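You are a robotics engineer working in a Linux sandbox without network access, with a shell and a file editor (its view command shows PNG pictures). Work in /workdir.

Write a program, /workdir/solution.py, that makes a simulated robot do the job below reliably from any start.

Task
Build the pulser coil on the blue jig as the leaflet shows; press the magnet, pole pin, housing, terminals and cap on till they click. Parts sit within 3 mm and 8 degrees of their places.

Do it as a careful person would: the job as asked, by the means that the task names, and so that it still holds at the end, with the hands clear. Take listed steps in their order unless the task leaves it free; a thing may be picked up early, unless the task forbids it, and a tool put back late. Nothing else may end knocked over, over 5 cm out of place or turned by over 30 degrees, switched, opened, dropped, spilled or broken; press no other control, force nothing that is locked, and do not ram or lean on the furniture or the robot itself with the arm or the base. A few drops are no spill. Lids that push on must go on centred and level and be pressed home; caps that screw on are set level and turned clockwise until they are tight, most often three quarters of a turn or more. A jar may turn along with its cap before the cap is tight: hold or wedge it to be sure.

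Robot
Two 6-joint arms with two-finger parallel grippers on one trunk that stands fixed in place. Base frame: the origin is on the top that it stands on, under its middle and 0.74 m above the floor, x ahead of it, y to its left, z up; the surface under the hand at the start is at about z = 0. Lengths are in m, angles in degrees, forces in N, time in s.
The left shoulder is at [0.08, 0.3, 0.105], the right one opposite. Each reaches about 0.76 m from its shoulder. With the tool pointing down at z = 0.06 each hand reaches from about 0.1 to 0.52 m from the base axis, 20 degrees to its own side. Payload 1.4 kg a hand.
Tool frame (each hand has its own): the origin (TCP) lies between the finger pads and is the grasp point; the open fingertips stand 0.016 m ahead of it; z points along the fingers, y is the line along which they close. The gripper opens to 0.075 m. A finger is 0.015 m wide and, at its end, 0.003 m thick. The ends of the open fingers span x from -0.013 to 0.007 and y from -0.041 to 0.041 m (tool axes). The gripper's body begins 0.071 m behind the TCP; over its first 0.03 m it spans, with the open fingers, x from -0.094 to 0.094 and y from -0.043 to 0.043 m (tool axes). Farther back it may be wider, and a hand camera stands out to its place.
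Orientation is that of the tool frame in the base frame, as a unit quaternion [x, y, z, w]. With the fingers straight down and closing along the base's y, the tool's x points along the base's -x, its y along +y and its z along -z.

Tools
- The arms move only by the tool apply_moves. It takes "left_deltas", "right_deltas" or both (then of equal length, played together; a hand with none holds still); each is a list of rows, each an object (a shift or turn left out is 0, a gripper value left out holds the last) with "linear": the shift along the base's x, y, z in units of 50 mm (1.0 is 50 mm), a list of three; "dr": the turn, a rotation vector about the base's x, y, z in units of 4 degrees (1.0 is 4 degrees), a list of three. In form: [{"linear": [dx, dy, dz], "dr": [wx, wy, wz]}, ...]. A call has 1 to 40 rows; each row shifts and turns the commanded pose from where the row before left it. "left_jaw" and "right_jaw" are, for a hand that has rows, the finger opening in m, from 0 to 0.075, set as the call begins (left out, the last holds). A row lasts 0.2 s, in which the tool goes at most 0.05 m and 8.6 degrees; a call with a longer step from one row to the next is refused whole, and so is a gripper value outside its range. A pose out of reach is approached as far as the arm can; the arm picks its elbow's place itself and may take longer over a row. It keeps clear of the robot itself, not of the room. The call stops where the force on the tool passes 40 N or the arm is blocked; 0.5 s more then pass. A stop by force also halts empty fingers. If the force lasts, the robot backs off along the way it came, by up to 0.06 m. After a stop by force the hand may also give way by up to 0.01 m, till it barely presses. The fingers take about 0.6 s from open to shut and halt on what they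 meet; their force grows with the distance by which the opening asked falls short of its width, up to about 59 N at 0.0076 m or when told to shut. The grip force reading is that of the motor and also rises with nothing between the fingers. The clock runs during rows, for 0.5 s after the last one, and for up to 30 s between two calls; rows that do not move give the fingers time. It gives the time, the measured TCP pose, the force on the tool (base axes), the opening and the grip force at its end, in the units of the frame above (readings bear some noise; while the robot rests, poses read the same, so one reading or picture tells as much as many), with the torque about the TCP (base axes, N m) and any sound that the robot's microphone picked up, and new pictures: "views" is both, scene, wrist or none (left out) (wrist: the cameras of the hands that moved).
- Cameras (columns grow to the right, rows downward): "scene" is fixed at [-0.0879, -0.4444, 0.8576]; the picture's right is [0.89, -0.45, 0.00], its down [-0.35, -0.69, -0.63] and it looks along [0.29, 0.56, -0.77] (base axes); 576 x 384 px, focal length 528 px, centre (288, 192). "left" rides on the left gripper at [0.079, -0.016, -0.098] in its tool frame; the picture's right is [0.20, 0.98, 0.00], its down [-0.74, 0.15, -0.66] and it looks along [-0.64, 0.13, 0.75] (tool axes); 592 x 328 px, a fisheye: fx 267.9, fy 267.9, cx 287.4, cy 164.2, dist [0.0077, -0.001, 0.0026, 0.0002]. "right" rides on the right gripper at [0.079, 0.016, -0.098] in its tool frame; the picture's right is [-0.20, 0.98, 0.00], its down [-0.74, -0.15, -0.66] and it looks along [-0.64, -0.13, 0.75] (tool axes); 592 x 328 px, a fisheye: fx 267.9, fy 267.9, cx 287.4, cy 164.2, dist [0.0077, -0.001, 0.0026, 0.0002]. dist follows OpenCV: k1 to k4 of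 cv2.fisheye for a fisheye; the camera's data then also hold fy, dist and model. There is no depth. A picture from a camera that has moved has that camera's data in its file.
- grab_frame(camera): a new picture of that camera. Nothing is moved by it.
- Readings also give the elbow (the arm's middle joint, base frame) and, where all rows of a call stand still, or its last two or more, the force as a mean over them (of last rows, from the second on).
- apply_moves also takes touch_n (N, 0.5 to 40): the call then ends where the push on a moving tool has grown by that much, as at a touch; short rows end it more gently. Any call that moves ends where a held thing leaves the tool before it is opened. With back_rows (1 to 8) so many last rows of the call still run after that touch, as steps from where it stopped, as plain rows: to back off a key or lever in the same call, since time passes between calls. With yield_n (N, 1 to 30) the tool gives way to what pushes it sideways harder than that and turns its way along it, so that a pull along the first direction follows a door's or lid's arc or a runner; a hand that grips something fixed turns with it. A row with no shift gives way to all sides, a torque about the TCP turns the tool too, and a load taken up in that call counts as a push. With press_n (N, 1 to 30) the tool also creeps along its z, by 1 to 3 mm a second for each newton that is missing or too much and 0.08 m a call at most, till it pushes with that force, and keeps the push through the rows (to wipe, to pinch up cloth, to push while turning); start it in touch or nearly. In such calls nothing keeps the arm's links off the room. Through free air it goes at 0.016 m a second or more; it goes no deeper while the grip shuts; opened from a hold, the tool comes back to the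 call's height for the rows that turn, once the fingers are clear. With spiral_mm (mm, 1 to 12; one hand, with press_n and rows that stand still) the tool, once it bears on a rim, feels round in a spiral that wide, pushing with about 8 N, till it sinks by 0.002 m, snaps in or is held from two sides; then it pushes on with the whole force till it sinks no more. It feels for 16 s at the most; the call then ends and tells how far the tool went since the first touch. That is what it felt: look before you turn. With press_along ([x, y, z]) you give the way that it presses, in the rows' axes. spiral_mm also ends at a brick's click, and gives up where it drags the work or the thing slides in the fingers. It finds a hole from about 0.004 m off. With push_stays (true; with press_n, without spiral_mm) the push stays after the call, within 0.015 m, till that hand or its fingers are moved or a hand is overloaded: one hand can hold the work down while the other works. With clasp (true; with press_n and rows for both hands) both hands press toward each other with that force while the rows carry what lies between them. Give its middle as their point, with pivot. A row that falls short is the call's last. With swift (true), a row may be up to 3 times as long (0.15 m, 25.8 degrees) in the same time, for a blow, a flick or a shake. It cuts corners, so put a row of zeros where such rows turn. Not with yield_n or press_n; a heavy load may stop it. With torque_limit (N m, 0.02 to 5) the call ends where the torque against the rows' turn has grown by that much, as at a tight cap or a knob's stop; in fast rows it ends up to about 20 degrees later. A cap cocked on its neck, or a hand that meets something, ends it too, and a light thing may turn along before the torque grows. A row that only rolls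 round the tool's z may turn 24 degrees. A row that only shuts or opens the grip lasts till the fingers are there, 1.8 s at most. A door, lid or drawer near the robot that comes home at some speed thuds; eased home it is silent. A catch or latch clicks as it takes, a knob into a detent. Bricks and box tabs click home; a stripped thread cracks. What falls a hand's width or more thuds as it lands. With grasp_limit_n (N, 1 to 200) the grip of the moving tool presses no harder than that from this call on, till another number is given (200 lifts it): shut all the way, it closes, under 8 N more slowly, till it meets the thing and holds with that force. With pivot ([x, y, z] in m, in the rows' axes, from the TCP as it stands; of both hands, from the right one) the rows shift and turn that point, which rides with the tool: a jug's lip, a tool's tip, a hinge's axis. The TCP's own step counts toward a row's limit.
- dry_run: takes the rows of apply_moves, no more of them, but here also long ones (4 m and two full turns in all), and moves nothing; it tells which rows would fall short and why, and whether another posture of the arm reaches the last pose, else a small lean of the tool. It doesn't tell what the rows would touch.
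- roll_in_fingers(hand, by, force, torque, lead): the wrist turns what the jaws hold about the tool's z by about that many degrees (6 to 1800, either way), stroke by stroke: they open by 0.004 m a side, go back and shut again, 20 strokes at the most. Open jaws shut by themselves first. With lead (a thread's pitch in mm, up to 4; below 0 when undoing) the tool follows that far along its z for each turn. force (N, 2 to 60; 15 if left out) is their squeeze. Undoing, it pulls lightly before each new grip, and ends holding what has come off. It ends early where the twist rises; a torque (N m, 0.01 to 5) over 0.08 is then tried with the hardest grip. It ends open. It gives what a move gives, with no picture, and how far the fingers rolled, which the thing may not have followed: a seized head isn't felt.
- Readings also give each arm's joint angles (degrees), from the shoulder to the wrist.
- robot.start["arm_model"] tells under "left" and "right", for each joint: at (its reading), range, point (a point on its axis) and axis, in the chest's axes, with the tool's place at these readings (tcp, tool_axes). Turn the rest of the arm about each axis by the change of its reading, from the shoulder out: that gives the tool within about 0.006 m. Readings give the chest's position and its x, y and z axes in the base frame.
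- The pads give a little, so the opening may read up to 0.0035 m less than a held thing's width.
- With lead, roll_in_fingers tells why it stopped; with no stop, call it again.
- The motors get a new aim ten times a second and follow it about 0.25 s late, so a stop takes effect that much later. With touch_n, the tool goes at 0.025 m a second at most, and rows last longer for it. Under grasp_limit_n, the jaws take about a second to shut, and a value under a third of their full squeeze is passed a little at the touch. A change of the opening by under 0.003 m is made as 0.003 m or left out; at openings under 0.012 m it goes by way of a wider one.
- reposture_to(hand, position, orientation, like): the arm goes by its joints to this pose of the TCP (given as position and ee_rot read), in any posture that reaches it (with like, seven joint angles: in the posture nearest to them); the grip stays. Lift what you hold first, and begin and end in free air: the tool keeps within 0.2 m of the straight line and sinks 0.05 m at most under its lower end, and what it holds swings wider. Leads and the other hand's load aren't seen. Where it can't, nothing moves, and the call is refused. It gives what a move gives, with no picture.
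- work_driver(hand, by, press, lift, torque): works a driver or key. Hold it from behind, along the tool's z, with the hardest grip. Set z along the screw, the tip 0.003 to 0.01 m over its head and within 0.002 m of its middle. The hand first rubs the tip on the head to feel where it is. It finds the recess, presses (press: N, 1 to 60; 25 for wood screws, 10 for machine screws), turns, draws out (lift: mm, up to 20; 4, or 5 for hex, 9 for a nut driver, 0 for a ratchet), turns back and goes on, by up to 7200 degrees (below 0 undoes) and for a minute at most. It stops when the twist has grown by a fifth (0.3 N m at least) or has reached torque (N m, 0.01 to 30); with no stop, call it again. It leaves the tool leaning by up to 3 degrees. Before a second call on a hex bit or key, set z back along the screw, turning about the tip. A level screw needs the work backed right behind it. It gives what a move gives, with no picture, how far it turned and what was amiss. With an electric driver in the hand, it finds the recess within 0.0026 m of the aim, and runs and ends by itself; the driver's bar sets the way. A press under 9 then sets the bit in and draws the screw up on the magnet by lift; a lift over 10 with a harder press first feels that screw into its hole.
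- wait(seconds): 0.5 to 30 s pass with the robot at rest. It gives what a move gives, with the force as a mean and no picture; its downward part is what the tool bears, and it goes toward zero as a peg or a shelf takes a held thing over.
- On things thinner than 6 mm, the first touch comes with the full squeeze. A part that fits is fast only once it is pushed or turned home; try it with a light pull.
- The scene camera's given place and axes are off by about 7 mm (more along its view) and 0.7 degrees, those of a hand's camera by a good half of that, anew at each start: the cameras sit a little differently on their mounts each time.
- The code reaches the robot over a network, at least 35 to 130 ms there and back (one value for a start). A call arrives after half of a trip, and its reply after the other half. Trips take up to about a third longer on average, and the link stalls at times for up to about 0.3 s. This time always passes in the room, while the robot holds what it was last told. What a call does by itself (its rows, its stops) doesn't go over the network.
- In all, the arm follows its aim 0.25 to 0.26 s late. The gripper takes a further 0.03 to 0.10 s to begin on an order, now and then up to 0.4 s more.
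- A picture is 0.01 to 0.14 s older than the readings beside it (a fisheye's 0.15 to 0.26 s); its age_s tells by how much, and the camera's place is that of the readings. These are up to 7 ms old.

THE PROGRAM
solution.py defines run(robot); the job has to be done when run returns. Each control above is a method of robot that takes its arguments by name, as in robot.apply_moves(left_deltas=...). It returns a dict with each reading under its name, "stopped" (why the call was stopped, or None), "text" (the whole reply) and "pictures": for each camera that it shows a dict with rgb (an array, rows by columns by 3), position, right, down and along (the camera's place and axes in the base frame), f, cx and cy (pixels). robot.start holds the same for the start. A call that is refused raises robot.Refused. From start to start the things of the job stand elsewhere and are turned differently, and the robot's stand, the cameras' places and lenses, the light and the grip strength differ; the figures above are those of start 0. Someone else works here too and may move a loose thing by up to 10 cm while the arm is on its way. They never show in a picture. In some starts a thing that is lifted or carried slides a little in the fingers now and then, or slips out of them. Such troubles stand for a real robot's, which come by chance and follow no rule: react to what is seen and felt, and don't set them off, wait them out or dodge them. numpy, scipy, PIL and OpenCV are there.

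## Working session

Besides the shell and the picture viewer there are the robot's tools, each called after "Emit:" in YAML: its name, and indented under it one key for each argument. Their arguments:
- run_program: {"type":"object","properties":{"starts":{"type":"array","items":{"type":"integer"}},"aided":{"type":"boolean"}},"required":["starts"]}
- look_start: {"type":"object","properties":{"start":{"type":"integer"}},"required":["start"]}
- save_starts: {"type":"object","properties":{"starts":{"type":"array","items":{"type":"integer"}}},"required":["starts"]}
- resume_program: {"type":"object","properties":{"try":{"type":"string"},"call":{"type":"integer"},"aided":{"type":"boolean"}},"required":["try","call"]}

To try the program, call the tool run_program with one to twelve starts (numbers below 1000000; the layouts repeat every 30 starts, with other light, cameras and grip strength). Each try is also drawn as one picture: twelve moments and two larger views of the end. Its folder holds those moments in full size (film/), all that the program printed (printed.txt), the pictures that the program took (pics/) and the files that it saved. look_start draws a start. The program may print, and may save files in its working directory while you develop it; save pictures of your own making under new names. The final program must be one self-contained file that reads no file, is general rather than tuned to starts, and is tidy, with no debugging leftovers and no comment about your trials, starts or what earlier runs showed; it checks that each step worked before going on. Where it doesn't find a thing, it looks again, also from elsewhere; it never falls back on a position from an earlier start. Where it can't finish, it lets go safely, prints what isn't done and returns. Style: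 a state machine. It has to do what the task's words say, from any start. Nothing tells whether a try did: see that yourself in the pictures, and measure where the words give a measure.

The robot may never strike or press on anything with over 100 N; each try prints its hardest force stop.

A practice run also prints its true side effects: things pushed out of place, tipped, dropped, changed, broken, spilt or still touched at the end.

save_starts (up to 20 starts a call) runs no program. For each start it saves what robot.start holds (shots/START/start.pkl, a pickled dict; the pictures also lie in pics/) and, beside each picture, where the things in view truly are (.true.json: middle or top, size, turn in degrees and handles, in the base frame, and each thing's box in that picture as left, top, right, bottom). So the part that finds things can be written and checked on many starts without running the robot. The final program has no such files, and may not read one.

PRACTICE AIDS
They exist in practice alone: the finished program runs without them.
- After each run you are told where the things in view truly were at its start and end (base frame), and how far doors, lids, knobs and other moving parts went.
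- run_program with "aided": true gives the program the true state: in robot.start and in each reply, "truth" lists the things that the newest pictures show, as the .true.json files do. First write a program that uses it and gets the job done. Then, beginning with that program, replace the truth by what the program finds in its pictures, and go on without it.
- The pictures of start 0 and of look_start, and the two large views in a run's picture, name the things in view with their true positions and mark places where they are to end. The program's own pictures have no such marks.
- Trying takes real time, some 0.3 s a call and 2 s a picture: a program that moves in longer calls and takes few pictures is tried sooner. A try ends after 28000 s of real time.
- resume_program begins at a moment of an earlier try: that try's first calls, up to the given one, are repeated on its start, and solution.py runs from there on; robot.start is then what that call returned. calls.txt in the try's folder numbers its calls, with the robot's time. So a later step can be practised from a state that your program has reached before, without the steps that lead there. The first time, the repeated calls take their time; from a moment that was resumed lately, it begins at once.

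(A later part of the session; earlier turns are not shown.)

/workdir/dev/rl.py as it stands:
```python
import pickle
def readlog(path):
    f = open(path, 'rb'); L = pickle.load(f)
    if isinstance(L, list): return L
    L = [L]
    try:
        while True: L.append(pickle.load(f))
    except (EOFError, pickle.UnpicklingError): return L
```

Emit:
run_program:
  starts: [167,145,178,149,134,140,124,125,136,138]
  aided: true

```text
start 167: the program ran to its end; ended at 991 s after 704 calls; force stops 0; side effects: none; picture: runs/023_start167/film.png
truly, at the start (base frame, m): coil bracket middle [0.166, 0.108, 0.006], turned 116.0 degrees; wound bobbin middle [0.368, 0.29, 0.007], turned 105.0 degrees; round magnet middle [0.178, 0.021, 0.005], turned 75.0 degrees; pole pin middle [0.421, 0.237, 0.005], turned -47.0 degrees; coil housing middle [0.405, -0.288, 0.015], turned 137.0 degrees; green terminal middle [0.311, 0.09, 0.022], turned -80.0 degrees; green terminal middle [0.242, -0.188, 0.013], turned 162.0 degrees; red pole cap middle [0.244, 0.033, 0.006], turned 137.0 degrees; yellow plug middle [0.401, 0.332, 0.007], turned -90.0 degrees; yellow plug middle [0.401, 0.388, 0.007], turned -90.0 degrees; yellow lead middle [0.285, 0.36, 0.003]; short parts board middle [0.34, -0.16, 0.009], turned -90.0 degrees; white plug middle [0.401, 0.452, 0.007], turned -90.0 degrees; long parts board middle [0.331, 0.151, 0.005], turned -93.0 degrees; white plug middle [0.401, 0.508, 0.007], turned -90.0 degrees; white lead middle [0.285, 0.48, 0.003]
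truly, at the end (base frame, m): coil bracket middle [0.34, 0.01, 0.022], turned 90.0 degrees; coil housing middle [0.34, 0.01, 0.038], turned 90.0 degrees; green terminal middle [0.34, 0.025, 0.059], turned -128.0 degrees; green terminal middle [0.34, -0.006, 0.059], turned -114.0 degrees; red pole cap middle [0.34, 0.01, 0.06], turned 164.0 degrees; yellow lead middle [0.285, 0.36, 0.003]; white lead middle [0.285, 0.48, 0.003]; yellow plug middle [0.401, 0.332, 0.007], turned -90.0 degrees; yellow plug middle [0.401, 0.388, 0.007], turned -90.0 degrees; short parts board middle [0.34, -0.16, 0.009], turned -90.0 degrees; long parts board middle [0.331, 0.151, 0.005], turned -93.0 degrees; green plug middle [0.401, 0.57, 0.006], turned -90.0 degrees; coil leaflet middle [0.583, -0.037, 0.133], turned -90.0 degrees; wiring chart middle [0.64, 0.6, 0.18], turned -90.0 degrees
pole pin: the right arm was stopped
The coil is built.

start 145: the program ran to its end; ended at 742 s after 548 calls; force stops 0; side effects: none; picture: runs/023_start145/film.png
truly, at the start (base frame, m): coil bracket middle [0.341, 0.065, 0.006], turned 23.0 degrees; wound bobbin middle [0.25, 0.292, 0.007], turned 82.0 degrees; round magnet middle [0.155, 0.051, 0.005], turned -116.0 degrees; pole pin middle [0.207, -0.06, 0.005], turned 86.0 degrees; coil housing middle [0.319, 0.146, 0.024], turned -144.0 degrees; green terminal middle [0.127, -0.185, 0.013], turned 81.0 degrees; green terminal middle [0.352, -0.115, 0.013], turned -44.0 degrees; red pole cap middle [0.171, 0.087, 0.006], turned -136.0 degrees; yellow plug middle [0.301, 0.332, 0.007], turned -90.0 degrees; yellow plug middle [0.301, 0.388, 0.007], turned -90.0 degrees; white plug middle [0.301, 0.452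, 0.007], turned -90.0 degrees; long parts board middle [0.25, 0.18, 0.005], turned -90.0 degrees; short parts board middle [0.24, -0.16, 0.009], turned -90.0 degrees; yellow lead middle [0.185, 0.36, 0.003]; white plug middle [0.301, 0.508, 0.007], turned -90.0 degrees; white lead middle [0.185, 0.48, 0.003]
truly, at the end (base frame, m): coil bracket middle [0.24, 0.01, 0.022], turned -90.0 degrees; coil housing middle [0.24, 0.01, 0.038], turned -90.0 degrees; green terminal middle [0.24, 0.026, 0.059], turned 140.0 degrees; green terminal middle [0.24, -0.005, 0.059], turned -1.0 degrees; red pole cap middle [0.24, 0.01, 0.06], turned -107.0 degrees; yellow plug middle [0.301, 0.332, 0.007], turned -90.0 degrees; yellow plug middle [0.301, 0.388, 0.007], turned -90.0 degrees; yellow lead middle [0.185, 0.36, 0.003]; white plug middle [0.301, 0.452, 0.007], turned -90.0 degrees; white lead middle [0.185, 0.48, 0.003]; white plug middle [0.301, 0.508, 0.007], turned -90.0 degrees; long parts board middle [0.25, 0.18, 0.005], turned -90.0 degrees; short parts board middle [0.24, -0.16, 0.009], turned -90.0 degrees; green plug middle [0.301, 0.57, 0.006], turned -90.0 degrees; wiring chart middle [0.54, 0.6, 0.18], turned -90.0 degrees; coil leaflet middle [0.515, 0.015, 0.133], turned -89.0 degrees
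cap: the left arm was stopped
The coil is built.

start 178: the program ran to its end; ended at 920 s after 633 calls; force stops 0; side effects: none; picture: runs/023_start178/film.png
truly, at the start (base frame, m): coil bracket middle [0.295, 0.084, 0.015], turned -91.0 degrees; wound bobbin middle [0.222, 0.092, 0.016], turned -8.0 degrees; round magnet middle [0.319, 0.243, 0.005], turned 35.0 degrees; pole pin middle [0.413, 0.04, 0.005], turned 73.0 degrees; coil housing middle [0.419, -0.214, 0.015], turned 89.0 degrees; green terminal middle [0.385, -0.323, 0.013], turned 157.0 degrees; green terminal middle [0.359, -0.122, 0.013], turned 47.0 degrees; red pole cap middle [0.29, -0.309, 0.006], turned 129.0 degrees; yellow plug middle [0.351, 0.282, 0.007], turned -90.0 degrees; yellow plug middle [0.351, 0.338, 0.007], turned -90.0 degrees; white plug middle [0.351, 0.402, 0.007], turned -90.0 degrees; short parts board middle [0.29, -0.21, 0.009], turned -90.0 degrees; yellow lead middle [0.235, 0.31, 0.003]; white plug middle [0.351, 0.458, 0.007], turned -90.0 degrees; long parts board middle [0.299, 0.118, 0.005], turned -97.0 degrees; white lead middle [0.235, 0.43, 0.003]
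truly, at the end (base frame, m): coil bracket middle [0.29, -0.04, 0.022], turned -90.0 degrees; wound bobbin middle [0.29, -0.039, 0.043], turned -25.0 degrees; round magnet middle [0.29, -0.04, 0.028], turned 1.0 degrees; pole pin middle [0.29, -0.04, 0.046], turned 123.0 degrees; coil housing middle [0.29, -0.04, 0.038], turned 90.0 degrees; green terminal middle [0.29, -0.024, 0.059], turned -116.0 degrees; green terminal middle [0.29, -0.055, 0.059], turned 104.0 degrees; red pole cap middle [0.29, -0.04, 0.06], turned -145.0 degrees; yellow lead middle [0.235, 0.31, 0.003]; yellow plug middle [0.351, 0.338, 0.007], turned -90.0 degrees; white plug middle [0.351, 0.402, 0.007], turned -90.0 degrees; white lead middle [0.235, 0.43, 0.003]; yellow plug middle [0.351, 0.282, 0.007], turned -90.0 degrees; short parts board middle [0.29, -0.21, 0.009], turned -90.0 degrees; long parts board middle [0.299, 0.118, 0.005], turned -97.0 degrees; wiring chart middle [0.59, 0.55, 0.18], turned -90.0 degrees
The coil is built.

start 149: the program ran to its end; ended at 1256 s after 948 calls; force stops 0; side effects: none; picture: runs/023_start149/film.png
truly, at the start (base frame, m): coil bracket middle [0.241, -0.012, 0.006], turned 91.0 degrees; wound bobbin middle [0.531, 0.266, 0.007], turned -115.0 degrees; round magnet middle [0.482, 0.013, 0.005], turned 142.0 degrees; pole pin middle [0.383, 0.069, 0.005], turned -94.0 degrees; coil housing middle [0.195, -0.126, 0.015], turned 19.0 degrees; green terminal middle [0.478, 0.058, 0.013], turned 46.0 degrees; green terminal middle [0.196, 0.05, 0.013], turned -46.0 degrees; red pole cap middle [0.463, -0.093, 0.006], turned 2.0 degrees; yellow plug middle [0.401, 0.332, 0.007], turned -90.0 degrees;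 yellow plug middle [0.401, 0.388, 0.007], turned -90.0 degrees; long parts board middle [0.35, 0.18, 0.005], turned -90.0 degrees; yellow lead middle [0.285, 0.36, 0.003]; short parts board middle [0.34, -0.16, 0.009], turned -90.0 degrees; white plug middle [0.401, 0.452, 0.007], turned -90.0 degrees; white plug middle [0.401, 0.508, 0.007], turned -90.0 degrees; white lead middle [0.285, 0.48, 0.003]
truly, at the end (base frame, m): coil bracket middle [0.34, 0.009, 0.022], turned 90.0 degrees; wound bobbin middle [0.34, 0.009, 0.043], turned 155.0 degrees; coil housing middle [0.179, -0.066, 0.015], turned 18.0 degrees; green terminal middle [0.478, 0.058, 0.013], turned 46.0 degrees; green terminal middle [0.196, 0.05, 0.013], turned -46.0 degrees; red pole cap middle [0.463, -0.093, 0.006], turned 2.0 degrees; yellow lead middle [0.285, 0.36, 0.003]; yellow plug middle [0.401, 0.332, 0.007], turned -90.0 degrees; yellow plug middle [0.401, 0.388, 0.007], turned -90.0 degrees; white lead middle [0.285, 0.48, 0.003]; white plug middle [0.401, 0.452, 0.007], turned -90.0 degrees; long parts board middle [0.35, 0.18, 0.005], turned -90.0 degrees; white plug middle [0.401, 0.508, 0.007], turned -90.0 degrees; short parts board middle [0.34, -0.16, 0.009], turned -90.0 degrees; wiring chart middle [0.64, 0.6, 0.18], turned -90.0 degrees
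bobbin: it doesn't sit right
bobbin: it isn't in sight
bobbin: it isn't in sight
bobbin: it isn't in sight
bobbin: no hand can get a close look at it
bobbin: it isn't in sight
bobbin: it isn't in sight
bobbin: neither hand can take it where it lies
bobbin: neither hand can take it where it lies
bobbin: it isn't in sight
bobbin: it isn't in sight
bobbin: it isn't in sight
bobbin: it isn't in sight
Not done: bobbin, housing, terminal, terminal, cap

start 134: the program ran to its end; ended at 95 s after 78 calls; force stops 0; side effects: none; picture: runs/023_start134/film.png
truly, at the start (base frame, m): coil bracket middle [0.387, -0.137, 0.006], turned -124.0 degrees; wound bobbin middle [0.177, 0.064, 0.007], turned -155.0 degrees; round magnet middle [0.421, 0.029, 0.005], turned 94.0 degrees; pole pin middle [0.351, 0.172, 0.022], turned -131.0 degrees; coil housing middle [0.408, 0.079, 0.015], turned -21.0 degrees; green terminal middle [0.368, 0.068, 0.005], turned 103.0 degrees; green terminal middle [0.37, 0.086, 0.005], turned 131.0 degrees; red pole cap middle [0.216, -0.118, 0.015], turned 140.0 degrees; yellow plug middle [0.401, 0.332, 0.007], turned -90.0 degrees; yellow plug middle [0.401, 0.388, 0.007], turned -90.0 degrees; yellow lead middle [0.285, 0.36, 0.003]; long parts board middle [0.327, 0.173, 0.005], turned -86.0 degrees; white plug middle [0.401, 0.452, 0.007], turned -90.0 degrees; white plug middle [0.401, 0.508, 0.007], turned -90.0 degrees; white lead middle [0.285, 0.48, 0.003]; green plug middle [0.401, 0.57, 0.006], turned -90.0 degrees
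truly, at the end (base frame, m): coil bracket middle [0.44, -0.185, 0.006], turned -116.0 degrees; wound bobbin middle [0.177, 0.064, 0.007], turned -155.0 degrees; round magnet middle [0.421, 0.029, 0.005], turned 94.0 degrees; pole pin middle [0.351, 0.172, 0.022], turned -131.0 degrees; coil housing middle [0.408, 0.079, 0.015], turned -21.0 degrees; green terminal middle [0.368, 0.068, 0.005], turned 103.0 degrees; green terminal middle [0.37, 0.086, 0.005], turned 131.0 degrees; red pole cap middle [0.216, -0.118, 0.015], turned 140.0 degrees; yellow lead middle [0.285, 0.36, 0.003]; yellow plug middle [0.401, 0.332, 0.007], turned -90.0 degrees; yellow plug middle [0.401, 0.388, 0.007], turned -90.0 degrees; white lead middle [0.285, 0.48, 0.003]; white plug middle [0.401, 0.452, 0.007], turned -90.0 degrees; long parts board middle [0.327, 0.173, 0.005], turned -86.0 degrees; white plug middle [0.401, 0.508, 0.007], turned -90.0 degrees; short parts board middle [0.229, -0.088, 0.009], turned -69.0 degrees
 ~~~~~~~~~~~^^^^^^^^^^^^^^^^^^^^^^^^^^
  File "solution.py", line 1503, in safest
    if len(options) == 1 or handicap < min(options)[0] < 100:
                                       ~~~^^^^^^^^^
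ValueError: The truth value of an array with more than one element is ambiguous. Use a.any() or a.all()

start 140: the program ran to its end; ended at 873 s after 670 calls; force stops 0; side effects: none; picture: runs/023_start140/film.png
truly, at the start (base frame, m): coil bracket middle [0.263, 0.206, 0.012], turned -19.0 degrees; wound bobbin middle [0.385, -0.097, 0.007], turned -157.0 degrees; round magnet middle [0.415, 0.02, 0.005], turned -86.0 degrees; pole pin middle [0.18, 0.049, 0.013], turned 39.0 degrees; coil housing middle [0.452, -0.244, 0.015], turned -12.0 degrees; green terminal middle [0.288, 0.044, 0.005], turned -90.0 degrees; green terminal middle [0.203, -0.225, 0.022], turned -91.0 degrees; red pole cap middle [0.473, -0.005, 0.006], turned -160.0 degrees; yellow plug middle [0.401, 0.332, 0.007], turned -90.0 degrees; long parts board middle [0.379, 0.216, 0.005], turned -79.0 degrees; yellow plug middle [0.401, 0.388, 0.007], turned -90.0 degrees; yellow lead middle [0.285, 0.36, 0.003]; white plug middle [0.401, 0.452, 0.007], turned -90.0 degrees; short parts board middle [0.251, -0.167, 0.009], turned -92.0 degrees; white plug middle [0.401, 0.508, 0.007], turned -90.0 degrees; white lead middle [0.285, 0.48, 0.003]
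truly, at the end (base frame, m): coil bracket middle [0.34, 0.011, 0.022], turned -90.0 degrees; coil housing middle [0.34, 0.011, 0.038], turned -90.0 degrees; green terminal middle [0.34, -0.005, 0.059], turned 126.0 degrees; green terminal middle [0.34, 0.026, 0.059], turned 15.0 degrees; red pole cap middle [0.34, 0.011, 0.06], turned 170.0 degrees; yellow lead middle [0.285, 0.36, 0.003]; yellow plug middle [0.401, 0.332, 0.007], turned -90.0 degrees; yellow plug middle [0.401, 0.388, 0.007], turned -90.0 degrees; long parts board middle [0.379, 0.216, 0.005], turned -79.0 degrees; short parts board middle [0.251, -0.167, 0.009], turned -92.0 degrees
terminal: it doesn't click with this end down
The coil is built.

start 124: the program ran to its end; ended at 589 s after 460 calls; force stops 0; side effects: none; picture: runs/023_start124/film.png
truly, at the start (base frame, m): coil bracket middle [0.376, 0.203, 0.012], turned 65.0 degrees; wound bobbin middle [0.194, -0.068, 0.007], turned -65.0 degrees; round magnet middle [0.156, 0.218, 0.005], turned 30.0 degrees; pole pin middle [0.406, 0.007, 0.013], turned 57.0 degrees; coil housing middle [0.421, -0.19, 0.015], turned 107.0 degrees; green terminal middle [0.356, -0.049, 0.013], turned 94.0 degrees; green terminal middle [0.389, -0.261, 0.013], turned 8.0 degrees; red pole cap middle [0.403, -0.035, 0.006], turned -99.0 degrees; yellow plug middle [0.351, 0.282, 0.007], turned -90.0 degrees; yellow plug middle [0.351, 0.338, 0.007], turned -90.0 degrees; white plug middle [0.351, 0.402, 0.007], turned -90.0 degrees; short parts board middle [0.29, -0.21, 0.009], turned -90.0 degrees; yellow lead middle [0.235, 0.31, 0.003]; white plug middle [0.351, 0.458, 0.007], turned -90.0 degrees; white lead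 middle [0.235, 0.43, 0.003]; long parts board middle [0.267, 0.113, 0.005], turned -83.0 degrees
truly, at the end (base frame, m): coil bracket middle [0.29, -0.04, 0.022], turned 90.0 degrees; wound bobbin middle [0.29, -0.039, 0.043], turned -80.0 degrees; round magnet middle [0.29, -0.04, 0.028], turned -15.0 degrees; pole pin middle [0.29, -0.04, 0.046], turned 72.0 degrees; coil housing middle [0.29, -0.04, 0.038], turned 90.0 degrees; green terminal middle [0.29, -0.024, 0.059], turned 138.0 degrees; red pole cap middle [0.29, -0.04, 0.06], turned -69.0 degrees; yellow plug middle [0.351, 0.338, 0.007], turned -90.0 degrees; yellow lead middle [0.235, 0.31, 0.003]; white plug middle [0.351, 0.402, 0.007], turned -90.0 degrees; yellow plug middle [0.351, 0.282, 0.007], turned -90.0 degrees; white lead middle [0.235, 0.43, 0.003]; short parts board middle [0.29, -0.21, 0.009], turned -90.0 degrees; long parts board middle [0.267, 0.113, 0.005], turned -83.0 degrees; wiring chart middle [0.59, 0.55, 0.18], turned -90.0 degrees; coil leaflet middle [0.569, -0.04, 0.133], turned -90.0 degrees
The coil is built.

start 125: the program ran to its end; ended at 846 s after 638 calls; force stops 0; side effects: none; picture: runs/023_start125/film.png
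truly, at the start (base frame, m): coil bracket middle [0.465, 0.106, 0.006], turned 106.0 degrees; wound bobbin middle [0.157, 0.047, 0.007], turned 34.0 degrees; round magnet middle [0.434, 0.12, 0.005], turned -178.0 degrees; pole pin middle [0.436, 0.198, 0.013], turned -163.0 degrees; coil housing middle [0.45, -0.181, 0.015], turned 147.0 degrees; green terminal middle [0.241, -0.335, 0.013], turned -28.0 degrees; red pole cap middle [0.437, -0.069, 0.006], turned 12.0 degrees; yellow plug middle [0.401, 0.288, 0.007], turned -90.0 degrees; white plug middle [0.401, 0.352, 0.007], turned -90.0 degrees; yellow plug middle [0.401, 0.232, 0.007], turned -90.0 degrees; short parts board middle [0.352, -0.262, 0.009], turned -92.0 degrees; white plug middle [0.401, 0.408, 0.007], turned -90.0 degrees; yellow lead middle [0.285, 0.26, 0.003]; white lead middle [0.285, 0.38, 0.003]; green plug middle [0.401, 0.47, 0.006], turned -90.0 degrees; coil leaflet middle [0.589, -0.173, 0.133], turned -90.0 degrees
truly, at the end (base frame, m): coil bracket middle [0.34, -0.09, 0.022], turned 90.0 degrees; wound bobbin middle [0.157, 0.047, 0.007], turned 34.0 degrees; round magnet middle [0.34, -0.09, 0.028], turned 119.0 degrees; pole pin middle [0.331, -0.117, 0.027], turned -68.0 degrees; coil housing middle [0.45, -0.181, 0.015], turned 147.0 degrees; green terminal middle [0.231, -0.273, 0.013], turned 120.0 degrees; green terminal middle [0.241, -0.335, 0.013], turned -28.0 degrees; red pole cap middle [0.437, -0.069, 0.006], turned 12.0 degrees; short parts board middle [0.352, -0.262, 0.009], turned -92.0 degrees; coil leaflet middle [0.606, -0.179, 0.133], turned -86.0 degrees; long parts board middle [0.317, 0.071, 0.005], turned -79.0 degrees
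pole pin: it isn't where it was
pole pin: the left arm was stopped
pole pin: the fingers don't get down beside it
pole pin: no hand can get a close look at it
pole pin: it isn't in sight
pole pin: it isn't in sight
pole pin: something holds the left arm back
pole pin: there is no way for the left arm
pole pin: there is no way for the left arm
Not done: pole pin, bobbin, housing, terminal, terminal, cap

start 136: the program ran to its end; ended at 624 s after 480 calls; force stops 0; side effects: none; picture: runs/023_start136/film.png
truly, at the start (base frame, m): coil bracket middle [0.18, 0.177, 0.015], turned 158.0 degrees; wound bobbin middle [0.188, -0.003, 0.007], turned -19.0 degrees; round magnet middle [0.342, -0.06, 0.005], turned -123.0 degrees; pole pin middle [0.421, 0.002, 0.013], turned 41.0 degrees; coil housing middle [0.289, -0.28, 0.015], turned 44.0 degrees; green terminal middle [0.357, 0.023, 0.013], turned 12.0 degrees; red pole cap middle [0.35, 0.056, 0.006], turned 150.0 degrees; yellow plug middle [0.351, 0.332, 0.007], turned -90.0 degrees; yellow plug middle [0.351, 0.388, 0.007], turned -90.0 degrees; white plug middle [0.351, 0.452, 0.007], turned -90.0 degrees; yellow lead middle [0.235, 0.36, 0.003]; long parts board middle [0.275, 0.166, 0.005], turned -76.0 degrees; short parts board middle [0.29, -0.16, 0.009], turned -90.0 degrees; white plug middle [0.351, 0.508, 0.007], turned -90.0 degrees; white lead middle [0.235, 0.48, 0.003]; green plug middle [0.351, 0.57, 0.006], turned -90.0 degrees
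truly, at the end (base frame, m): coil bracket middle [0.29, 0.01, 0.022], turned 90.0 degrees; coil housing middle [0.29, 0.01, 0.038], turned 90.0 degrees; green terminal middle [0.29, 0.025, 0.059], turned 3.0 degrees; green terminal middle [0.29, -0.006, 0.059], turned -34.0 degrees; red pole cap middle [0.29, 0.01, 0.06], turned 88.0 degrees; yellow lead middle [0.235, 0.36, 0.003]; yellow plug middle [0.351, 0.332, 0.007], turned -90.0 degrees; yellow plug middle [0.351, 0.388, 0.007], turned -90.0 degrees; white lead middle [0.235, 0.48, 0.003]; white plug middle [0.351, 0.508, 0.007], turned -90.0 degrees; short parts board middle [0.29, -0.16, 0.009], turned -90.0 degrees; long parts board middle [0.275, 0.166, 0.005], turned -76.0 degrees; wiring chart middle [0.59, 0.6, 0.18], turned -90.0 degrees; coil leaflet middle [0.554, -0.025, 0.133], turned -92.0 degrees
The coil is built.

start 138: the program ran to its end; ended at 696 s after 510 calls; force stops 0; side effects: none; picture: runs/023_start138/film.png
truly, at the start (base frame, m): coil bracket middle [0.138, 0.106, 0.011], turned 153.0 degrees; wound bobbin middle [0.428, 0.196, 0.007], turned 112.0 degrees; round magnet middle [0.364, -0.08, 0.005], turned 30.0 degrees; pole pin middle [0.325, 0.113, 0.022], turned -52.0 degrees; coil housing middle [0.423, -0.135, 0.015], turned -30.0 degrees; green terminal middle [0.444, 0.113, 0.013], turned 141.0 degrees; green terminal middle [0.398, -0.266, 0.013], turned 161.0 degrees; red pole cap middle [0.36, -0.329, 0.006], turned -102.0 degrees; yellow plug middle [0.351, 0.282, 0.007], turned -90.0 degrees; yellow plug middle [0.351, 0.338, 0.007], turned -90.0 degrees; white plug middle [0.351, 0.402, 0.007], turned -90.0 degrees; short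 parts board middle [0.29, -0.21, 0.009], turned -90.0 degrees; yellow lead middle [0.235, 0.31, 0.003]; white plug middle [0.351, 0.458, 0.007], turned -90.0 degrees; white lead middle [0.235, 0.43, 0.003]; long parts board middle [0.27, 0.121, 0.005], turned -61.0 degrees
truly, at the end (base frame, m): coil bracket middle [0.29, -0.04, 0.022], turned 90.0 degrees; pole pin middle [0.29, -0.04, 0.046], turned -83.0 degrees; coil housing middle [0.29, -0.04, 0.038], turned -90.0 degrees; green terminal middle [0.29, -0.025, 0.059], turned 139.0 degrees; green terminal middle [0.29, -0.056, 0.059], turned -111.0 degrees; red pole cap middle [0.29, -0.04, 0.06], turned -15.0 degrees; yellow lead middle [0.235, 0.31, 0.003]; yellow plug middle [0.351, 0.338, 0.007], turned -90.0 degrees; white lead middle [0.235, 0.43, 0.003]; yellow plug middle [0.351, 0.282, 0.007], turned -90.0 degrees; short parts board middle [0.29, -0.21, 0.009], turned -90.0 degrees; long parts board middle [0.27, 0.121, 0.005], turned -61.0 degrees; wiring chart middle [0.59, 0.55, 0.18], turned -90.0 degrees; coil leaflet middle [0.576, -0.055, 0.133], turned -90.0 degrees
The coil is built.
```

```bash
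cd /workdir; for s in 167 145 149 125; do echo $s; dev/s 023_start$s | cut -c60-1500; grep "stopped" runs/023_start$s/dbg.txt | cut -c1-110; done
```

```text
167
et 72:G 87:C 94:N 105:P 110:I magnet 118:G 138:C 146:N 159:P 164:I pole pin 172:G 189:D 197:I pole pin 205:G 229:D 237:I pole pin 248:G 269:D 271! the right arm was stopped 275:I pole pin 284:I pole pin 295:G 312:D 322:I pole pin 331:G 354:C 363:N 369:P 375:I bobbin 383:G 405:C 414:N 422:P 427:I housing 435:G 451:C 457:N 479:P 486:I terminal 494:G 512:C 521:N 599:P 605:I terminal 613:G 636:C 644:N 649:P 655:I cap 663:G 683:C 691:N 697:P 702:FINISH 
[271]     ## apply_moves stopped in row 4 (right hand): the held thing left the tool; the commanded pose is no
[271] !!! setback the right arm was stopped
145
et 74:G 92:C 98:N 119:P 124:I magnet 132:G 156:C 163:N 170:P 175:I pole pin 183:G 208:D 216:I pole pin 222:G 243:C 252:N 258:P 263:I bobbin 269:G 285:C 292:N 301:P 306:I housing 312:G 330:C 336:N 352:P 358:I terminal 364:G 392:C 400:N 406:P 412:I terminal 418:G 442:C 450:N 456:P 462:I cap 468:G 492:C 494! the left arm was stopped 498:I cap 506:G 528:C 537:N 541:P 546:FINISH 
[494]     ## apply_moves stopped in row 6 (left hand): the held thing left the tool; the commanded pose is now
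[494] !!! setback the left arm was stopped
149
et 72:G 88:C 95:N 101:P 106:I magnet 112:G 135:C 144:N 161:P 166:I pole pin 172:G 187:D 197:I pole pin 206:G 237:D 246:I pole pin 255:G 276:D 284:I pole pin 293:G 311:D 320:I pole pin 329:G 354:C 363:N 369:P 375:I bobbin 381:G 403:C 411:N 421:P 426! it doesn't sit right 426:I bobbin 434:I bobbin 434! it isn't in sight 434:SURVEY 474:I bobbin 474! it isn't in sight 474:SURVEY 514:I bobbin 514! it isn't in sight 514:SURVEY 554:I bobbin 554! no hand can get a close look at it 554:SURVEY 594:I bobbin 641:I bobbin 641! it isn't in sight 641:SURVEY 679:I bobbin 679! it isn't in sight 679:SURVEY 719:I bobbin 728:G 728! neither hand can take it where it lies 728:I bobbin 741:G 741! neither hand can take it where it lies 741:I bobbin 753:I bobbin 753! it isn't in sight 753:SURVEY 793:I bobbin 793! it isn't in sight 793:SURVEY 833:I bobbin 844:I bobbin 855:I bobbin 855! it isn't in sight 855:SURVEY 895:I bobbin 946:I bobbin 946! it isn't in sight 946:FINISH bobbin 
125
et 74:G 92:C 99:N 105:P 110:I magnet 116:G 140:C 148:N 161:P 166:I pole pin 174:G 181! it isn't where it was 182:I pole pin 188:G 208:C 217:N 229:P 233! the left arm was stopped 236:D 244:I pole pin 253:G 275:C 284:N 290:P 295:N 303:P 311:G 336:C 345:N 351:P 356:N 360:P 368:G 388:C 396:N 401:P 406:N 410:P 418:G 432! the fingers don't get down beside it 432:I pole pin 478! no hand can get a close look at it 478:SURVEY 516:I pole pin 525:I pole pin 536:I pole pin 536! it isn't in sight 536:I pole pin 591:I pole pin 591! it isn't in sight 591:SURVEY 629:I pole pin 638! something holds the left arm back 638:I pole pin 638! there is no way for the left arm 638:I pole pin 638! there is no way for the left arm 638:FINISH pole pin 
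[233]     ## apply_moves stopped in row 10 (left hand): the arm was blocked; the commanded pose is now the mea
[233] !!! setback the left arm was stopped
```

```bash
cd /workdir && dev/q 023_start149 166 435 '##|bracket|push|floor|== (INSPECT|GRASP)' | cut -c1-140; grep "^\[426\]" runs/023_start149/dbg.txt; python3 dev/show.py 023_start149 411,426 60
```

```text
[166] bracket ok 0.48 at [-0.7 0.2 21.8] t0.2 true [0 -0 22] 0
[166] magnet ok 0.45 at [-0.7 -0.1 27.7] t0.0 true [0 -0 28] 0
[166] == INSPECT pole pin
[172] lead pole pin -0.05 [42 61 5] t100 h-2
[172] == GRASP pole pin
[174] plan left at [392.3 82.4 5.2] t100 lean 0 heading -2 17 cost 4.93 risk 0.86 spot [179.9 5 18.2] -10
[177] pole pin ok 0.41 at [39.7 63.1 5.2] t100.0 true [43 59 5] 100
[181] pole pin ok 0.40 at [40.1 62.7 5.3] t100.0 true [43 59 5] 100
[184] floor True tips [1 1.7] [1.7 -0.2 4.1] 7.40
[187] grip 5.60 52.6 
[187] == SET_DOWN pole pin
[194] floor True tips [4.5 7.3] [0.3 -1.2 5.1] 8.50
[197] == INSPECT pole pin
[206] lead terminal 0.18 [-146 38 12] t0
[206] lead pole pin 0.07 [-170 -12 5] t100 h-165
[206] == GRASP pole pin
[209] ## dry_run left hand would fall short: row 22, 23, 24, 27 (row 22: the arm would meet the robot's body; short by 0.007 m and 3.0 de
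[210] ## dry_run left hand would fall short: row 22, 23, 29, 32 (row 22: the arm would meet the robot's body; short by 0.004 m and 2.0 de
[211] ## dry_run right hand would fall short: row 28, 30, 31 (row 28: the arm would meet the robot's body; short by 0.004 m and 0.0 degre
[212] ## dry_run right hand would fall short: row 27, 28, 29, 30, 31, 32, 33, 34, 35, 36 (row 27: the arm would meet the robot's body; sh
[213] ## dry_run right hand would fall short: row 28, 29 (row 28: the arm would meet the robot's body; short by 0.005 m and 0.0 degrees; 
[214] ## dry_run right hand would fall short: row 31, 34 (row 31: the arm would meet the robot's body; short by 0.004 m and 0.0 degrees; 
[215] ## dry_run left hand would fall short: row 30 (row 30: the arm would meet the robot's body; short by 0.004 m and 0.0 degrees; anoth
[216] ## dry_run left hand would fall short: row 33 (row 33: the arm would meet the robot's body; short by 0.004 m and 0.0 degrees; anoth
[218] plan right at [180.7 9 5.2] t100 lean -20 heading 15 17 cost 3.82 risk 0.42 spot [283.9 -59 20.4] -10
[221] pole pin ok 0.55 at [-169.3 -11.4 5.3] t100.0 true [-169 -8 5] 100
[227] pole pin ok 0.55 at [-169.3 -11.6 5.3] t100.2 true [-169 -8 5] 100
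[230] floor True tips [2.8 8] [0.3 -0.2 5.6] 7.40
[237] grip 5.60 51.3 
[237] == SET_DOWN pole pin
[243] floor True tips [2.1 5.1] [0.1 0.3 5.9] 7.20
[246] == INSPECT pole pin
[255] lead pole pin 0.05 [-67 -73 5] t100 h-125
[255] == GRASP pole pin
[257] plan right at [284.3 -52 5.2] t100 lean -20 heading 55 17 cost 3.37 risk 0.41 spot [179.9 5 20.4] -10
[260] pole pin ok 0.62 at [-66.1 -72.6 5.2] t100.1 true [-67 -70 5] 100
[266] pole pin ok 0.63 at [-66.6 -72.4 5.2] t100.2 true [-67 -70 5] 100
[268] floor True tips [1.1 6.3] [-0.7 -1.4 5.4] 6.90
[276] grip 5.60 49.2 
[276] == SET_DOWN pole pin
[281] floor True tips [7.3 10.2] [0.3 -0.5 4.8] 7.50
[284] == INSPECT pole pin
[293] lead terminal 0.19 [-147 36 12] t0
[293] lead pole pin 0.17 [-168 -13 5] t100 h-112
[293] == GRASP pole pin
[295] plan right at [182.7 8.3 5.2] t100 lean -36 heading 68 17 cost 21.44 risk 7.59 spot [283.9 -59 25] 36
[298] pole pin ok 0.63 at [-168 -11.8 5.3] t100.1 true [-167 -8 5] 100
[304] pole pin ok 0.52 at [-168.3 -11.7 5.3] t100.1 true [-167 -8 5] 100
[311] grip 5.60 52.3 
[311] == SET_DOWN pole pin
[317] floor True tips [14.4 7.2] [0.6 -1.5 2.3] 8.00
[320] == INSPECT pole pin
[329] lead bobbin -0.11 [-5 -65 7] t0
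[329] lead pole pin 0.16 [-64 -77 12] t0
[329] == GRASP pole pin
[333] plan left at [287.3 -56.4 12.5] t0 lean 0 heading -90 17 cost 1.24 risk 0.00 seat heading -45
[336] pole pin ok 0.38 at [-63.5 -79.2 12.5] t0.0 true [-64 -75 13] 0
[342] pole pin ok 0.35 at [-63.7 -79 12.5] t0.0 true [-64 -75 13] 0
[346] floor True tips [2.6 3.3] [0.6 -2.5 5.6] 7.40
[354] grip 5.60 51.5 
[354] == CARRY pole pin
[357] pole pin ok 0.64 at [-0.1 -1.7 57.6] t2.1 true [1 -1 57] 0
[357] pole pin ok 0.62 at [-0.4 -1.4 58.4] t2.1 true [1 -1 57] 0
[357] bracket ok 0.57 at [-1.2 -0.5 21.5] t0.2 true [0 -0 22] 0
[362] lowered off [-0.1 0.1 0.9] F6.5
[363] pole pin ok 0.72 at [-1.1 -0.1 46.4] t0.6 true [0 1 47] 3
[363] bracket ok 0.55 at [-1.1 -0.1 21.5] t0.2 true [0 -0 22] 0
[363] == INSERT pole pin
[368] lowered off [-0.3 -0.7 0.9] F4.7
[369] pole pin ok 0.75 at [-1.7 -0.9 46.4] t0.5 true [-1 -0 47] 4
[369] bracket ok 0.55 at [-1.4 -0.4 21.5] t0.2 true [0 -0 22] 0
[369] == PRESS pole pin
[370] push 10 off [0.6 0.3 -0.1] F9.7
[371] ## heard: snap
[371] push 17 off [0.2 0.6 -1.1] F15.2
[372] push 1 off [0.9 0.5 -0.7] F2.5
[372] == RELEASE pole pin
[374] == CHECK pole pin
[375] bracket ok 0.57 at [-1.5 -0.6 21.5] t0.2 true [0 -0 22] 0
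[375] pole pin ok 0.53 at [-1.7 -0.5 45.9] t0.0 true [0 -0 46] 0
[375] == INSPECT bobbin
[381] lead bobbin -0.01 [181 266 7] t0
[381] == GRASP bobbin
[383] plan left at [532.3 287.5 6.5] t0 lean -36 heading 45 32 cost 7.70 risk 0.49 seat heading -43
[386] bobbin ok 0.53 at [180.3 266.5 6.5] t0.0 true [191 256 7] 0
[392] bobbin ok 0.37 at [180.8 266.6 6.4] t0.0 true [191 256 7] 0
[395] floor True tips [2 10.2] [-0.8 -0.6 4.1] 7.10
[403] grip 20.50 42.2 
[403] == CARRY bobbin
[406] bobbin ok 0.41 at [2.7 5.5 78.2] t0.2 true [5 5 77] 0
[406] bobbin ok 0.41 at [2.7 5.4 78.2] t0.2 true [5 5 77] 0
[406] bracket ok 0.45 at [-1.2 -0.2 21.5] t0.2 true [0 -0 22] 0
[410] lowered off [6.4 0.9 24.4] F2.8
[411] bobbin ok 0.43 at [5.6 1 65.1] t2.2 true [7 1 65] 2
[411] bracket ok 0.48 at [-0.9 -0.4 21.5] t0.3 true [0 -1 22] 0
[411] == INSERT bobbin
[421] lowered off [0.6 -0.3 1.1] F8.4
[421] == PRESS bobbin
[422] push 6 off [0.2 1.1 1.2] F5.6
[423] push 1 off [0.7 -0 1.1] F2.1
[423] == RELEASE bobbin
[425] == CHECK bobbin
[426] bracket ok 0.43 at [-0.9 -0.5 21.5] t0.3 true [0 -1 22] 0
[426] bobbin NO 0.40 at [-1 -0.4 41.8] t0.0 true [0 -1 43] 0
[426] !!! setback it doesn't sit right
[426] == RECOVER bobbin
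[426] == INSPECT bobbin
[434] == INSPECT bobbin
[434] !!! setback it isn't in sight
[434] == RECOVER bobbin
[434] == SURVEY bobbin
[426]   l see jig ok sc 0.84 sh 0.70 su 4 [ 1.7  0.4  0.2 -0.5  0.3  0. ] 
[426]   l see bracket ok sc 0.43 sh 0.85 su 6 [-0.4  0.1  0.4 -0.  -0.7 -0.2]  at [-0.9 -0.5 21.5] tilt 0.3 true [ 0. -1. 22.] 0
[426]   l see bobbin NO sc 0.40 sh 0.87 su 1 [ 2.  -2.1 -0.7 -1.8 -2.5 -0.3]  at [-1.  -0.4 41.8] tilt 0.0 true [ 0. -1. 43.] 0
[426] !!! setback it doesn't sit right
[426] == RECOVER bobbin cpu 136
[426] == INSPECT bobbin cpu 136
```

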